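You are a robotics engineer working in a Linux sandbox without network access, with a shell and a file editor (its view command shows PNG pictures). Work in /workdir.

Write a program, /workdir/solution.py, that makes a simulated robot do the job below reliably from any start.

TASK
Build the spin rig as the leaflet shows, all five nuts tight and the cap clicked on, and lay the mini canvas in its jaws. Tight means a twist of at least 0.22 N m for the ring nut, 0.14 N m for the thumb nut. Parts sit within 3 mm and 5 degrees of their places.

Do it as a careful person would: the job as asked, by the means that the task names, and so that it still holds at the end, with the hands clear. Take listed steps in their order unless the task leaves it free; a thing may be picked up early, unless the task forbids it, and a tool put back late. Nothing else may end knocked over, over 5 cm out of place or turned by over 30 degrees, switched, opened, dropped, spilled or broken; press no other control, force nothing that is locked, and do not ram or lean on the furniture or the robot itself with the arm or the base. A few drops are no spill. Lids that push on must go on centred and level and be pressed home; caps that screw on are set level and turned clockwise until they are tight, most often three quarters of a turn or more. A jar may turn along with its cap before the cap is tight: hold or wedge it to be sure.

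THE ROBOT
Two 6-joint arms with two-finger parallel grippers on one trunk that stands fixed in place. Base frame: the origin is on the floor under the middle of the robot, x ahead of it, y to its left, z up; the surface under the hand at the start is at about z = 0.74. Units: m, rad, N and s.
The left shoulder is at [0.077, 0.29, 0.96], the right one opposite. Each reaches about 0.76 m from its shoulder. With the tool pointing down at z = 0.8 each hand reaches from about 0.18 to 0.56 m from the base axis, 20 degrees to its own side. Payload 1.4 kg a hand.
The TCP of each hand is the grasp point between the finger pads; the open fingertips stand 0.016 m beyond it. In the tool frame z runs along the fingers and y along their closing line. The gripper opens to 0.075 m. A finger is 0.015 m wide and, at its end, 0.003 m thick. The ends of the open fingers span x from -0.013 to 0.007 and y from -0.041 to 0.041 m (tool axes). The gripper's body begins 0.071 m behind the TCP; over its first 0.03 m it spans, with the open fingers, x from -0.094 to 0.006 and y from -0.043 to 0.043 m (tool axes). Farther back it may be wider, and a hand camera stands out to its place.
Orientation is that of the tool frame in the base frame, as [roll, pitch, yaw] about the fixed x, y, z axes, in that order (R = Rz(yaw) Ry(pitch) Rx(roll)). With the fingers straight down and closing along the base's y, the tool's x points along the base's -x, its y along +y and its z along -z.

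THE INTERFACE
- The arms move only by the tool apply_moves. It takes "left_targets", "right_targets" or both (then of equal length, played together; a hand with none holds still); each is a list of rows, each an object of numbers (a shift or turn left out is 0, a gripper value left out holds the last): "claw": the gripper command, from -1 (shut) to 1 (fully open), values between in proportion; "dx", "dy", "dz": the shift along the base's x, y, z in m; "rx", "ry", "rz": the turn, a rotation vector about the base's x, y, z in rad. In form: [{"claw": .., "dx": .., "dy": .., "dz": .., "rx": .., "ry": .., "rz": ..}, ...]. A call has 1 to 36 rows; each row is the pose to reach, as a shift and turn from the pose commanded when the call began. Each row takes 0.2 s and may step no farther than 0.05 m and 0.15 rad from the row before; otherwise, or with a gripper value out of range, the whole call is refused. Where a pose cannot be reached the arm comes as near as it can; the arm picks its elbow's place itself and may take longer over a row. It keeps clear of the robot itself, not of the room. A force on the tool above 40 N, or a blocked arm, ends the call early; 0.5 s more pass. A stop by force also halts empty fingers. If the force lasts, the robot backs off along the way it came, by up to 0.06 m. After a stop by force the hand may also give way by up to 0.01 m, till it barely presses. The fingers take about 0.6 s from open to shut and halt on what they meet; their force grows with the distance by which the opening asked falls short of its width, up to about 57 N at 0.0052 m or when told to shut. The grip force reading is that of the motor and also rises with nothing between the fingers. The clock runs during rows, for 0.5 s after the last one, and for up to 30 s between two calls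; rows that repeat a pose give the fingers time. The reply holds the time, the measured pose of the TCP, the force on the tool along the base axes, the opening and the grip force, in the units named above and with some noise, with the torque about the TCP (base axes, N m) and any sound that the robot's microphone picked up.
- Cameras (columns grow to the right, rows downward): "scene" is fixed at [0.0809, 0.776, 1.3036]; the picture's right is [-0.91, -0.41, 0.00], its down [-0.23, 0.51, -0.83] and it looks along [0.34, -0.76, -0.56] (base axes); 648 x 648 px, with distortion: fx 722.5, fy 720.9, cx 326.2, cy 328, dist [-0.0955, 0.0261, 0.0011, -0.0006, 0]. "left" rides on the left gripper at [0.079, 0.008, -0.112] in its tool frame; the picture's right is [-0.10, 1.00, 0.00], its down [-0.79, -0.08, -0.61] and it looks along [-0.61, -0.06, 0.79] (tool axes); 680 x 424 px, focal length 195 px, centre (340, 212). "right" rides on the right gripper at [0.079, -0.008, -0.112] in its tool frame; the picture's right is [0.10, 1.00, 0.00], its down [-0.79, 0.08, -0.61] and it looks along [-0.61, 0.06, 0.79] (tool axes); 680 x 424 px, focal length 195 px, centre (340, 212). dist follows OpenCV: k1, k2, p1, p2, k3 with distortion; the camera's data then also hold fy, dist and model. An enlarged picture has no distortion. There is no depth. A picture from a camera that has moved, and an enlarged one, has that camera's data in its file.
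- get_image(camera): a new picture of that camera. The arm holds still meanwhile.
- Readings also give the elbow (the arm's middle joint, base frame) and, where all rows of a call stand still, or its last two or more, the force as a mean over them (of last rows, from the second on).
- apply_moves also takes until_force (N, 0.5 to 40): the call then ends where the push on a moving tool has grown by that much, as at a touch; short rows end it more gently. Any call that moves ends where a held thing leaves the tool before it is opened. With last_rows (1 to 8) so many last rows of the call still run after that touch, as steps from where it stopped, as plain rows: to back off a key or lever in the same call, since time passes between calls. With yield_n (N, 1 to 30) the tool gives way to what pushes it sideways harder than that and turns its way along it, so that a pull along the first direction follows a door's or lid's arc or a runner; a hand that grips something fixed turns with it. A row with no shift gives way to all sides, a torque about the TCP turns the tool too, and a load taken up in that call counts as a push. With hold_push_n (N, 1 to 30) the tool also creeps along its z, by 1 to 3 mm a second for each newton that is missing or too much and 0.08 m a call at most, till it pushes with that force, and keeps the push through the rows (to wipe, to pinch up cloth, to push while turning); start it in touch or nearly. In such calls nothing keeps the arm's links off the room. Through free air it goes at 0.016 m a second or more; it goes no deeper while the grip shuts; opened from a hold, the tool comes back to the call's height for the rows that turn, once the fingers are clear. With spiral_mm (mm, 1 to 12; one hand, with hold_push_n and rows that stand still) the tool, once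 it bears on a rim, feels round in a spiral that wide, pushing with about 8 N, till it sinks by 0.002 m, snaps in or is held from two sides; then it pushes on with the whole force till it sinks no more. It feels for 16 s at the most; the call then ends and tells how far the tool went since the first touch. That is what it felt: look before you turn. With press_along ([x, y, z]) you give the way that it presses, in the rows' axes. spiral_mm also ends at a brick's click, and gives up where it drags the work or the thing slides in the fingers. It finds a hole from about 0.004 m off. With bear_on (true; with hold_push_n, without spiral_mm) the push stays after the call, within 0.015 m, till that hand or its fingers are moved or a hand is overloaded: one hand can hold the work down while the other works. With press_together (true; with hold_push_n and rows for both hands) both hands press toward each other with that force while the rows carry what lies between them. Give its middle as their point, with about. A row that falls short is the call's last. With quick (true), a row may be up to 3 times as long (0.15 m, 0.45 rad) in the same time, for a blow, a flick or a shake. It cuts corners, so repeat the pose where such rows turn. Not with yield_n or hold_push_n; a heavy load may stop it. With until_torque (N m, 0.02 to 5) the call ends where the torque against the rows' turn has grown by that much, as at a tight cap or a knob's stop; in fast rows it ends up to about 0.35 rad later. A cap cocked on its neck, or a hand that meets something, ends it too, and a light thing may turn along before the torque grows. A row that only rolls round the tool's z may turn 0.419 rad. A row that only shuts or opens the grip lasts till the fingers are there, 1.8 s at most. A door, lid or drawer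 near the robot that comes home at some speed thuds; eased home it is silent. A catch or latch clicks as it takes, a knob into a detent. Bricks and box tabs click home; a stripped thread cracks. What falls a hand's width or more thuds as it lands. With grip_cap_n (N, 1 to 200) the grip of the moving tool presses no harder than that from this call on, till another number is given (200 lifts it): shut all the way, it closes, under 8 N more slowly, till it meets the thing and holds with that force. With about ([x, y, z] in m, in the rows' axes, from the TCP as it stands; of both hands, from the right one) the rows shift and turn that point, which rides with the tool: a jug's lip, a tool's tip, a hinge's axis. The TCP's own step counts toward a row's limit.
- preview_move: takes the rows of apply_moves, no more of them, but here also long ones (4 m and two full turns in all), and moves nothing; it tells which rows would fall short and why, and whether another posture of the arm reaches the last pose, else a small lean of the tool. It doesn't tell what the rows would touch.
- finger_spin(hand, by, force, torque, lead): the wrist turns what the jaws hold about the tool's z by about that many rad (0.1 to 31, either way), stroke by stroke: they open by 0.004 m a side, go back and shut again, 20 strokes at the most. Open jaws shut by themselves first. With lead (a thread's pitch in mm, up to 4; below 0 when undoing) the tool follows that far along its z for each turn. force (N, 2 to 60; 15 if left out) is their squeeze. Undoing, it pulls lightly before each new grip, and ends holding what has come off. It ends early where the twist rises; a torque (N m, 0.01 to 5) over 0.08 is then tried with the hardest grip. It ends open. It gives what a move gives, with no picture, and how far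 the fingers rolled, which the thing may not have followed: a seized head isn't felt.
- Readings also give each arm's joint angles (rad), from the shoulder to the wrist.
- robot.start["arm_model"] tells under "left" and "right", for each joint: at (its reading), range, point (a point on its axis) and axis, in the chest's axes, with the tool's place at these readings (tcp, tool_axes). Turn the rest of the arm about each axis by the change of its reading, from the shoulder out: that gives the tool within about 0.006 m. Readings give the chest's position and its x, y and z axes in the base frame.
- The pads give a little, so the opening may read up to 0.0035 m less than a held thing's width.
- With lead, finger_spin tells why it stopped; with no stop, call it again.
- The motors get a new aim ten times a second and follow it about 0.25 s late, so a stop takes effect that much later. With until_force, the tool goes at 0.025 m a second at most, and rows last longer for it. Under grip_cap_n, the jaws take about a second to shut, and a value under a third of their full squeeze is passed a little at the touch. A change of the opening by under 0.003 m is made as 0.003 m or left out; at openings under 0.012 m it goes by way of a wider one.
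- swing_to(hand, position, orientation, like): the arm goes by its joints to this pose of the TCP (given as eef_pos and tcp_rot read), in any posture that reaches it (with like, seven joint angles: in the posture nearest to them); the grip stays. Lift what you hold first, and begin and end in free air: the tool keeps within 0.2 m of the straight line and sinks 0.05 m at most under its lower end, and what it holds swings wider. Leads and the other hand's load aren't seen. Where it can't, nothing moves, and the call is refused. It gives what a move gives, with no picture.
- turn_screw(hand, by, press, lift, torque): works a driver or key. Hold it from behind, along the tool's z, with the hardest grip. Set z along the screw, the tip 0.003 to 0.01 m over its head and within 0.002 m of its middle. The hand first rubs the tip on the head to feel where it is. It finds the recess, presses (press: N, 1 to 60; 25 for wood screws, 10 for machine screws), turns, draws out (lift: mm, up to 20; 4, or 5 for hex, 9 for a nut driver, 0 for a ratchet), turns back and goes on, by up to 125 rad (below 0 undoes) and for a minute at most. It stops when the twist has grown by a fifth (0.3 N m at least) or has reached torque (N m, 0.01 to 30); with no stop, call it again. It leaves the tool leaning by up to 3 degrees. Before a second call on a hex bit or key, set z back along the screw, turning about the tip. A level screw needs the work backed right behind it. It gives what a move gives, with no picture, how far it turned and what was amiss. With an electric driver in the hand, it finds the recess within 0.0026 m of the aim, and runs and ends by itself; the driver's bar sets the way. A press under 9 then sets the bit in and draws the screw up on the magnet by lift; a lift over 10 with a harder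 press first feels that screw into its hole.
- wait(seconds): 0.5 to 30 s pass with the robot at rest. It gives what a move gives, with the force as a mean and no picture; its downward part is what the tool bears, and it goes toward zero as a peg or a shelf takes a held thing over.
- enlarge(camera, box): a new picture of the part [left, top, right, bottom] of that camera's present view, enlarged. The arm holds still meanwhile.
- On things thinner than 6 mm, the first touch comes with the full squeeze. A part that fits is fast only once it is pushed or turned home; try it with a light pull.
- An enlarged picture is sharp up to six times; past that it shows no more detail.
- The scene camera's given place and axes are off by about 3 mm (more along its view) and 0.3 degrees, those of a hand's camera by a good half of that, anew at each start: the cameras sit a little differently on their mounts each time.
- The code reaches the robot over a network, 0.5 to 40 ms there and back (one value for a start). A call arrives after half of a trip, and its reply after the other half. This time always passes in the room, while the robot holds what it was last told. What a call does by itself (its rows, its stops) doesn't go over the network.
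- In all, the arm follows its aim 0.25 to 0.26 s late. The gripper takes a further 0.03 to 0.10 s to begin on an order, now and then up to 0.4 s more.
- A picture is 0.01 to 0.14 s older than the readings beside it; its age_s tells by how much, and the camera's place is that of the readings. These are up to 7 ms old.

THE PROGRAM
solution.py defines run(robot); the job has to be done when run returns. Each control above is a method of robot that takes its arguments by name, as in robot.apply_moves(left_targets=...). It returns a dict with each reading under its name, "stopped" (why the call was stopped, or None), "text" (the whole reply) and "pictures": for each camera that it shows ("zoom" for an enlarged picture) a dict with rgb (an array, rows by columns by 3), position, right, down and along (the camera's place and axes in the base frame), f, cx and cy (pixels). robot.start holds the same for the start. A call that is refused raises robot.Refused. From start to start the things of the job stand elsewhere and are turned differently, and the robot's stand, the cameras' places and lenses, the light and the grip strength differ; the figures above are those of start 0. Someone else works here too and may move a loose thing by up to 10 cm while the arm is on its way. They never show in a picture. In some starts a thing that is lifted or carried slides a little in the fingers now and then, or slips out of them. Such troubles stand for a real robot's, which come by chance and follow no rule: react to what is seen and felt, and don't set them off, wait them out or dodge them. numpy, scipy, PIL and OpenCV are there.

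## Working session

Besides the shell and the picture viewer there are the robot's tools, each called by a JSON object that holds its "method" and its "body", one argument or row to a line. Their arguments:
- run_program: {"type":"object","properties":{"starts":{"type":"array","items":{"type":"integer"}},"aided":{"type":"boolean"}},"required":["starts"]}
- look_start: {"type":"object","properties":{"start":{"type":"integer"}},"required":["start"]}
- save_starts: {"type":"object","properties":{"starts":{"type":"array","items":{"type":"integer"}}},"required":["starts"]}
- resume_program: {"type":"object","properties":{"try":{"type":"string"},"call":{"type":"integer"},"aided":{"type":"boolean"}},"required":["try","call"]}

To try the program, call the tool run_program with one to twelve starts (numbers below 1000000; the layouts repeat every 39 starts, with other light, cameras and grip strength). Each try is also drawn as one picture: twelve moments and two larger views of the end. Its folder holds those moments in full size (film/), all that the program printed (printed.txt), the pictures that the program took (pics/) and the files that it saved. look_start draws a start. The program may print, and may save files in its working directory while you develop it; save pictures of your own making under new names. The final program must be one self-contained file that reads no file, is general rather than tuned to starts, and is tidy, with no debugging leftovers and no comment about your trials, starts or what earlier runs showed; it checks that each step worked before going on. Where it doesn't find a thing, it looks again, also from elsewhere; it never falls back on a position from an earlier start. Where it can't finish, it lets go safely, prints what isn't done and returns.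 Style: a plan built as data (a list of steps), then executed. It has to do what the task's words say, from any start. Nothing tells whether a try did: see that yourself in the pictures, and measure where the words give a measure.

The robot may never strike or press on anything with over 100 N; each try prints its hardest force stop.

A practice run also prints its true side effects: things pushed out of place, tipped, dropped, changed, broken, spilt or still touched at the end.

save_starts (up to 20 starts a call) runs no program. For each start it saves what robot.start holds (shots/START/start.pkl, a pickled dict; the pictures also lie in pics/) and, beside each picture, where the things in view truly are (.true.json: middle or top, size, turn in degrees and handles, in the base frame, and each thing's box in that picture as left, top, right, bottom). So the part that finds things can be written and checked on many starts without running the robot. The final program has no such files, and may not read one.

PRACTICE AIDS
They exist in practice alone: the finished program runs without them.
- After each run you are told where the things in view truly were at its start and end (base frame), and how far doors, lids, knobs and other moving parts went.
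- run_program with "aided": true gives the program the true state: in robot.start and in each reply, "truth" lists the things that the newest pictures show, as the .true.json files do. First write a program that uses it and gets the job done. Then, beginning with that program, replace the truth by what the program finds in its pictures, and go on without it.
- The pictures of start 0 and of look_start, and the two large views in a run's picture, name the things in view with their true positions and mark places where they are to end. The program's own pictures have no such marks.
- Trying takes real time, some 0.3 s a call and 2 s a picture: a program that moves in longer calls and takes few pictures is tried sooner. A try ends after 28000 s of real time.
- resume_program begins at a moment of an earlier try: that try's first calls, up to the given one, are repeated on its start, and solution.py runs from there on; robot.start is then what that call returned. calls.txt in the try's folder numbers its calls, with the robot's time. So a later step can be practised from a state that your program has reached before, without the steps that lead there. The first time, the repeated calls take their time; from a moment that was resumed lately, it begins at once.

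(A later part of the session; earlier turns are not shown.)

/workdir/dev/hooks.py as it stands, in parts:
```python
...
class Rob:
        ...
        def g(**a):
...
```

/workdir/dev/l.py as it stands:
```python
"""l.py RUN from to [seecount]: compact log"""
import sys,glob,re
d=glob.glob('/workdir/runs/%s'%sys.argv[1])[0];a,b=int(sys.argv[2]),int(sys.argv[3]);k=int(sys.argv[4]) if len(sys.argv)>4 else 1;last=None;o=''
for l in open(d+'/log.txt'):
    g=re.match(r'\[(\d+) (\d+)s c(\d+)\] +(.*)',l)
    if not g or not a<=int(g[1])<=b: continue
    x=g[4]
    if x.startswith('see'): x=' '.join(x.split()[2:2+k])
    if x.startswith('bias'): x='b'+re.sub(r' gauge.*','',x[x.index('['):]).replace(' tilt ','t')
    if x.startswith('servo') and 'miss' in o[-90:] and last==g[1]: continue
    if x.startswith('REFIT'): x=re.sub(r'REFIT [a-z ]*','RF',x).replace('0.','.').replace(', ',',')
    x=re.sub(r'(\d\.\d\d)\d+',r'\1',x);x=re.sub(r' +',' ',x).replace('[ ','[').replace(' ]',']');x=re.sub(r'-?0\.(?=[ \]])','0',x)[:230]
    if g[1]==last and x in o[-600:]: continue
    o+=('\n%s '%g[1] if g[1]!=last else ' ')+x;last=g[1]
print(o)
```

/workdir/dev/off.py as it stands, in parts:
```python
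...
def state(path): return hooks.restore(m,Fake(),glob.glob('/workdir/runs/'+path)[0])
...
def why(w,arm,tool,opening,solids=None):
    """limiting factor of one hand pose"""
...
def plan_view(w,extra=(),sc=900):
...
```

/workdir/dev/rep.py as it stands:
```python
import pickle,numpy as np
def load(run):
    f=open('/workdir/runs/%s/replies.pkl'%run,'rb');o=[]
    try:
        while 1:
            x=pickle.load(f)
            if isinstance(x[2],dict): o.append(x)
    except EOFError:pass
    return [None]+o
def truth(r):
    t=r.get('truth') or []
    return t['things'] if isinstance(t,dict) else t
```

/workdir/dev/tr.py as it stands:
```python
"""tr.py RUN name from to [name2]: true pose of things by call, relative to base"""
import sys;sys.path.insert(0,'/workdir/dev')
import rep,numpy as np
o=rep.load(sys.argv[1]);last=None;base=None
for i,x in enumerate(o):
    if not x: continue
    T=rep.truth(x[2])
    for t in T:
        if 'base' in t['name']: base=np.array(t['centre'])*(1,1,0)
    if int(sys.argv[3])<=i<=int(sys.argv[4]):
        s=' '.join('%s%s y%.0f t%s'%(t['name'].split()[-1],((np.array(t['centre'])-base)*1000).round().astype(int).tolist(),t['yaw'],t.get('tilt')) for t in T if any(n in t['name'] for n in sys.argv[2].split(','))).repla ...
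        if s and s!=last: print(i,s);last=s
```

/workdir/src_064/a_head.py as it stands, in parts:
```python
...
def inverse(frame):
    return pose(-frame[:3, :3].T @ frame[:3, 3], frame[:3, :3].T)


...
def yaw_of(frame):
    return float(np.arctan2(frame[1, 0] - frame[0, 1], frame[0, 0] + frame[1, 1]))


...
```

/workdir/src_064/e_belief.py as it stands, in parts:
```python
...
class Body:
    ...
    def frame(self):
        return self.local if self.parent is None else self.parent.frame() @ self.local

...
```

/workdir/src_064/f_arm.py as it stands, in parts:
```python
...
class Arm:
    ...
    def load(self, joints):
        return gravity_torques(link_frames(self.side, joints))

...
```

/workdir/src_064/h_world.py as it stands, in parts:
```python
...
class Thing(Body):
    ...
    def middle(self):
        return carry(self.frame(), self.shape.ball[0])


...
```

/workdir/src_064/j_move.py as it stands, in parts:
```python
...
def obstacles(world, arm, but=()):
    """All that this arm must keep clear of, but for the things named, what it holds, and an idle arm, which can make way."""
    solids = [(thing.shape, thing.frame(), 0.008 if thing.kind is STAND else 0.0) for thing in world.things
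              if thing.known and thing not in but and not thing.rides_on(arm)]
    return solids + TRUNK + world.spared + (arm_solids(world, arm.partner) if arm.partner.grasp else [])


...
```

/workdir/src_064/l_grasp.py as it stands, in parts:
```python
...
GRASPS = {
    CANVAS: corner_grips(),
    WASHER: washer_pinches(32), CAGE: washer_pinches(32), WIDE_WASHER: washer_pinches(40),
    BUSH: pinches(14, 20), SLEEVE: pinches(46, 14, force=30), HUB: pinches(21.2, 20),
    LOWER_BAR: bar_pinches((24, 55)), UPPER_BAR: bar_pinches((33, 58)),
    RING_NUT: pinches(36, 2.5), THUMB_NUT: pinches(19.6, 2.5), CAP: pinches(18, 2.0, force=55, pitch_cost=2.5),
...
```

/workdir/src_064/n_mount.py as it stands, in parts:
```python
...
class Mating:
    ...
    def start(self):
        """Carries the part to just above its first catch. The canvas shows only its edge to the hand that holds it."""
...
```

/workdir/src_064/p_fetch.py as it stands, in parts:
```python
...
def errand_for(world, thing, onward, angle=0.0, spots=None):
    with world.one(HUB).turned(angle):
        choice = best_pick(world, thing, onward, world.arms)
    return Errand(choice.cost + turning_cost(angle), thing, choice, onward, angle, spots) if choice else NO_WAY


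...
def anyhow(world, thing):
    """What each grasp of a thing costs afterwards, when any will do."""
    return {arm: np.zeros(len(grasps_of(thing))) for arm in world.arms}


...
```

View /workdir/out/a.png

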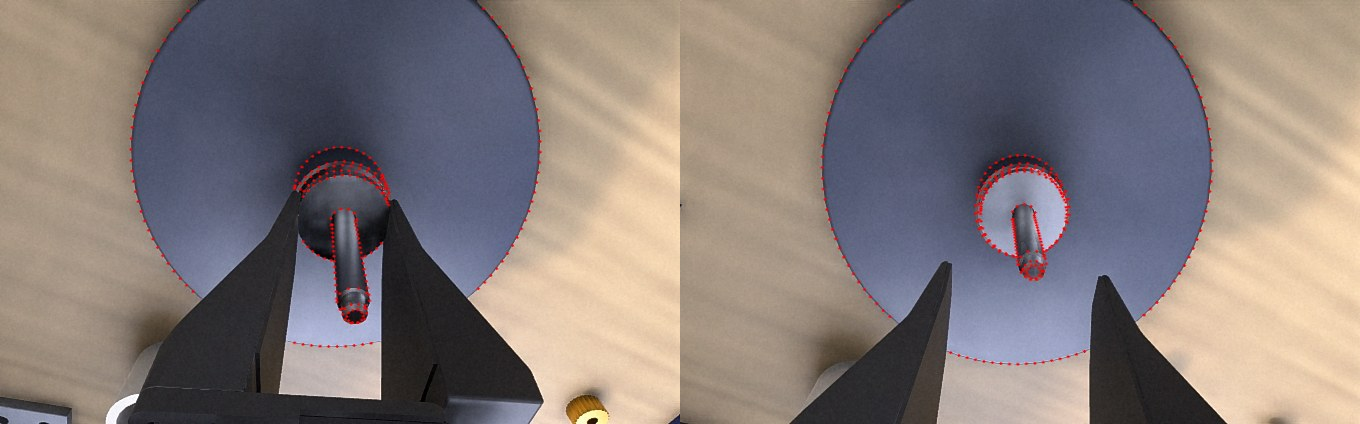

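```bash
cd /workdir; python dev/l.py 064_start106 1450 1460 | cut -c1-260; echo; python dev/l.py 064_start81 1305 1345 | cut -c1-260; ls runs/064_start81/*.pkl | tr '\n' ' '; grep -n "balked" src/*.py
```

```text
1450 canvas:1.00/236:0.2 miss [1.2 -0.2 14.1 -0.1 0.3 0.2] b[0.6 -0.2 0.2]t6
1451 sank 7.4 [1.6 -0.4 6.2 -0.1 -0.5 0]
1452 canvas:1.00/236:0.2 miss [1.9 -0.4 6.1 0 -0.3 0.1] b[0 0.7 0.2]t6
1453 sank -2.0 [-0.9 0.1 -0.1 -0.3 0.2 -0.3]
1454 canvas:1.00/236:0.3 miss [-0.9 0.5 0.1 -0.7 0.5 -0.1] b[0.1 0.3 0.2]t5
1458 canvas:0.55/254:0.7 RF[.52,1.0] [-.4 .2 4.3 3.1 -1.4 .7] TROUBLE EXC Trouble('the canvas does not lie on its seat') @ lay_in:51 leave:178 check_seat:26 direct 2.50 0.0 approach canvas left cost 2.50 24


1305 brisk 150 Tz 0.10 h 0.9 [3. -4.8 0.2] w 18.7
1308 bar:0.99/155:1.6 servo [0.2 -0.7 1.] tilt 0.3
1309 shut 18.5 of 19.6
1310 ! apply_moves {'until_torque': 0.1} stopped in row 17 (left hand): the torque grew by the amount asked; the commanded pose is now the measured one stroke 87 of 150 Tz -0.13 0.09 h 0.5 total 2187
1318 twist [0.0, 0.0, 0.02, 0.15, 0.16, 0.25, 0.25, 0.3, 0.33]
1321 bar:0.99/88:1.8 TIGHT 6.24 0.14 STEP 21 screw on (thumb nut) direct inf 0.0 staged inf 0.0 TROUBLE EXC NoRoom('the thumb nut cannot be brought to its seat') @ screw_on:26 slip_on:15 fetch:186 peer [631.4 402.1] left 114 299 263
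1327 direct inf 0.0 peer [628.9 405.8] left 114 302 251
1329 canvas:0.86/146:1.6
1331 direct inf 0.0 peer [632.2 404.3] left 117 299 251
1334 canvas:0.92/145:2.8
1336 direct inf 0.0 peer [629.7 404.9] left 105 302 261
1338 bar:0.82/112:3.8
1340 direct inf 0.0 peer [632.2 404.3] left 126 299 249
1342 canvas:0.80/137:1.5
1344 direct inf 0.0 FAILED screw on (thumb nut) STEP 22 stand back
1345 COST {'enlarge': array([408., 276., 0]), 'swing_to': array([31. , 142.4, 55.]), 'apply_moves': array([838. , 8195.3, 1858.5]), 'get_image': array([68. , 45.5, 0])} END
runs/064_start81/replies.pkl runs/064_start81/start.pkl runs/064_start81/state_0.pkl runs/064_start81/state_1031.pkl runs/064_start81/state_1059.pkl runs/064_start81/state_115.pkl runs/064_start81/state_1185.pkl runs/064_start81/state_1212.pkl runs/064_start81/state_1321.pkl runs/064_start81/state_1327.pkl runs/064_start81/state_1331.pkl runs/064_start81/state_1336.pkl runs/064_start81/state_1340.pkl runs/064_start81/state_1344.pkl runs/064_start81/state_154.pkl runs/064_start81/state_193.pkl runs/064_start81/state_233.pkl runs/064_start81/state_282.pkl runs/064_start81/state_30.pkl runs/064_start81/state_303.pkl runs/064_start81/state_344.pkl runs/064_start81/state_435.pkl runs/064_start81/state_472.pkl runs/064_start81/state_504.pkl runs/064_start81/state_671.pkl runs/064_start81/state_72.pkl runs/064_start81/state_720.pkl runs/064_start81/state_748.pkl runs/064_start81/state_787.pkl runs/064_start81/state_826.pkl runs/064_start81/state_878.pkl runs/064_start81/state_910.pkl src/h_world.py:20:        self.rested, self.seat, self.screwed, self.tight, self.balked = None, None, 0.0, False, False
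src/q_screw.py:90:    brisk = nut.screwed + angle < step.thread - 0.9 and not nut.balked
src/q_screw.py:93:        nut.balked = not run_down(arm, nut, angle, step, rest=0, quick=True)
```

```bash
cd /workdir; cat dev/off.py | head -70; cat src/p_room.py
```

```text
"""offline: restore a checkpoint without a robot"""
import sys,glob; sys.path.insert(0,'/workdir/dev')
import hooks,lib
m=hooks.module();globals().update({k:v for k,v in m.__dict__.items() if not k.startswith('__')})
m.LOG=print
class Fake: n=0
def state(path): return hooks.restore(m,Fake(),glob.glob('/workdir/runs/'+path)[0])
def pic(path): return View.of(lib.loadpic(glob.glob('/workdir/runs/'+path)[0]))
def why(w,arm,tool,opening,solids=None):
    """limiting factor of one hand pose"""
    q=arm.joints_for(tool)[None];o=[]
    if arm.leeway(q)[0]<.03: mo=q[0]-arm.errors[OFFSET];return 'j%d'%(1+np.minimum(mo-JOINT_LOW,JOINT_HIGH-mo).argmin())
    names={id(k.shape):k.name for k in KIT+FURNITURE};solids=solids or obstacles(w,arm)
    for n,mv in zip('fore wrist palm cam fing root fing root'.split(),hand_movers(link_frames(arm.side,q),arm.tool_at(q),opening)):
        if room([mv],TRUNK[1:])[0]<=0: o.append(n+'-floor')
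        o+=[n+'-'+names.get(id(s[0]),'robot') for s in solids if room([mv],[s],False)[0]<=0]
    return o[0] if o else ('ok' if hand_room(arm,q,opening,solids)[0]>0 else 'read-trunk')
def plan_view(w,extra=(),sc=900):
    im=np.full((int(.85*sc),int(1.3*sc),3),255,np.uint8)
    def dots(P,c):
        for p in P: cv2.circle(im,(int((.7-p[1])*sc),int((.9-p[0])*sc)),1,c,-1)
    dots(PLATFORM.skin(.02),(160,160,160))
    for i,t in enumerate(w.things):
        if t.known: dots(carry(t.frame(),t.shape.skin(.012 if t.kind is STAND else .004)),{'yellow':(0,180,220),'blue':(220,60,0),'red':(0,0,220),'dark':(40,40,40),'white':(200,200,150)}.get(t.kind.colour,(130,130,130)))
    for shape,fr in extra: dots(carry(fr,shape.skin(.012)),(0,160,0))
    return im
# ---------------------------------------------------------------- making room for the rig

COLUMN = Shape().drum(80, 0, 10).drum(29, 10, 60).drum(11, 60, 92)
ROTOR_CROSS = Shape().block(-130, 130, -17, 17, 52, 106).block(-17, 17, -130, 130, 52, 106)
COLLAR_GRASPS = pinches(36, 14, 0, range(0, 360, 15), 55)
CLEAR_OF_PLATFORM, MOST_SLIDE = 0.315, 0.036


def move_aside(world, shape, frames):
    """Moves those small parts aside that this shape, in most of these poses, would put out of the hands' reach."""
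    for thing in world.things:
        if thing.known and not thing.fitted and thing.kind in GRASPS and not thing.kind.large and not thing.has_fallen():
            onward, later = anyhow(world, thing), []
            for frame in frames:
                with world.sparing(shape, frame):
                    later.append(errand_for(world, thing, onward).cost)
            if np.median(later) > max(BEARABLE_COST, errand_for(world, thing, onward).cost + 1):
                errand = cheapest(stagings(world, thing, onward, [0.0]), 0)
                LOG('make room', thing.kind.name, later, errand.cost)
                if errand.cost < min(later) + STAGING_COST:
                    set_down(world, carry_out(world, errand), *errand.spots)


def best_slide(world):
    """The shift that takes the base so far from the robot that the bars can turn past its platform."""
    base = world.one(BASE)
    lack = CLEAR_OF_PLATFORM - base.frame()[0, 3]
    if lack <= 0 or world.base_slid:
        return np.zeros(3)
    shifts = np.array([(x, y, 0) for x in np.arange(0, 0.04, 0.005) for y in np.arange(-0.03, 0.031, 0.005) if np.hypot(x, y) < MOST_SLIDE])
    solids = [(thing.shape, thing.frame(), 0.0) for thing in world.things if thing.known and thing is not base]
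    free = room([Mover(base.shape, np.array([shifted(base.frame(), shift) for shift in shifts]), 0.008, 0.0)], solids, False)
    return shifts[np.argmax(np.minimum(shifts[:, 0], lack + 0.008) + 2 * np.minimum(free, 0.012) + 0.1 * free - 0.05 * np.abs(shifts[:, 1]))]


def slide_base(world, shift):
    """Takes the base by its collar and slides it."""
    base, choices = world.one(BASE), []
    for arm in world.arms:
        costs = (rate_grasps(arm, base.frame()[None], COLLAR_GRASPS, obstacles(world, arm), STANDOFF)
                 + rate_grasps(arm, shifted(base.frame(), shift)[None], COLLAR_GRASPS, obstacles(world, arm, [base]), STANDOFF))
        choices += [Choice(cost + grasp.cost, arm, grasp) for cost, grasp in zip(costs[:, 0], COLLAR_GRASPS)]
    cost, arm, grasp, _ = min(choices, key=lambda choice: choice.cost)
    LOG('slide base', shift * 1000, arm.side, cost)
    if cost < np.inf:
        stand_before(world, arm, base, grasp)
        grip(world, arm, base, grasp)
        before, world.base_slid, aim, slid = arm.frame(), True, np.zeros(3), np.zeros(3)
        for _ in range(2):
            aim += shift - slid
            glide(arm, shifted(before, aim + 0.004 * UP), 0.004, free=False)
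            slid = gap(arm.frame(), before)[:3] * (1, 1, 0)
            LOG('  slid', gap(arm.frame(), before) * ([1000] * 3 + [57.3] * 3), arm.force)
        glide(arm, shifted(before, 0.95 * slid), 0.004, free=False)
        base.local = shifted(base.local, 0.95 * slid)
        base.doubt(doubts(4, 0, 0, 0))
        let_go(arm)
        inspect(world, arm, base)
        LOG('  base at', base.frame()[:3, 3] * 1000)


def make_room_for_column(world, step):
    move_aside(world, COLUMN, [shifted(world.one(BASE).frame(), best_slide(world))])
    if best_slide(world).any():
        slide_base(world, best_slide(world))


def make_room_for_rotor(world, step):
    move_aside(world, ROTOR_CROSS, [world.one(HUB).frame() @ upright(0, 0, -HUB_SEAT * MM, yaw * DEG) for yaw in (0, 30, 60)])
```

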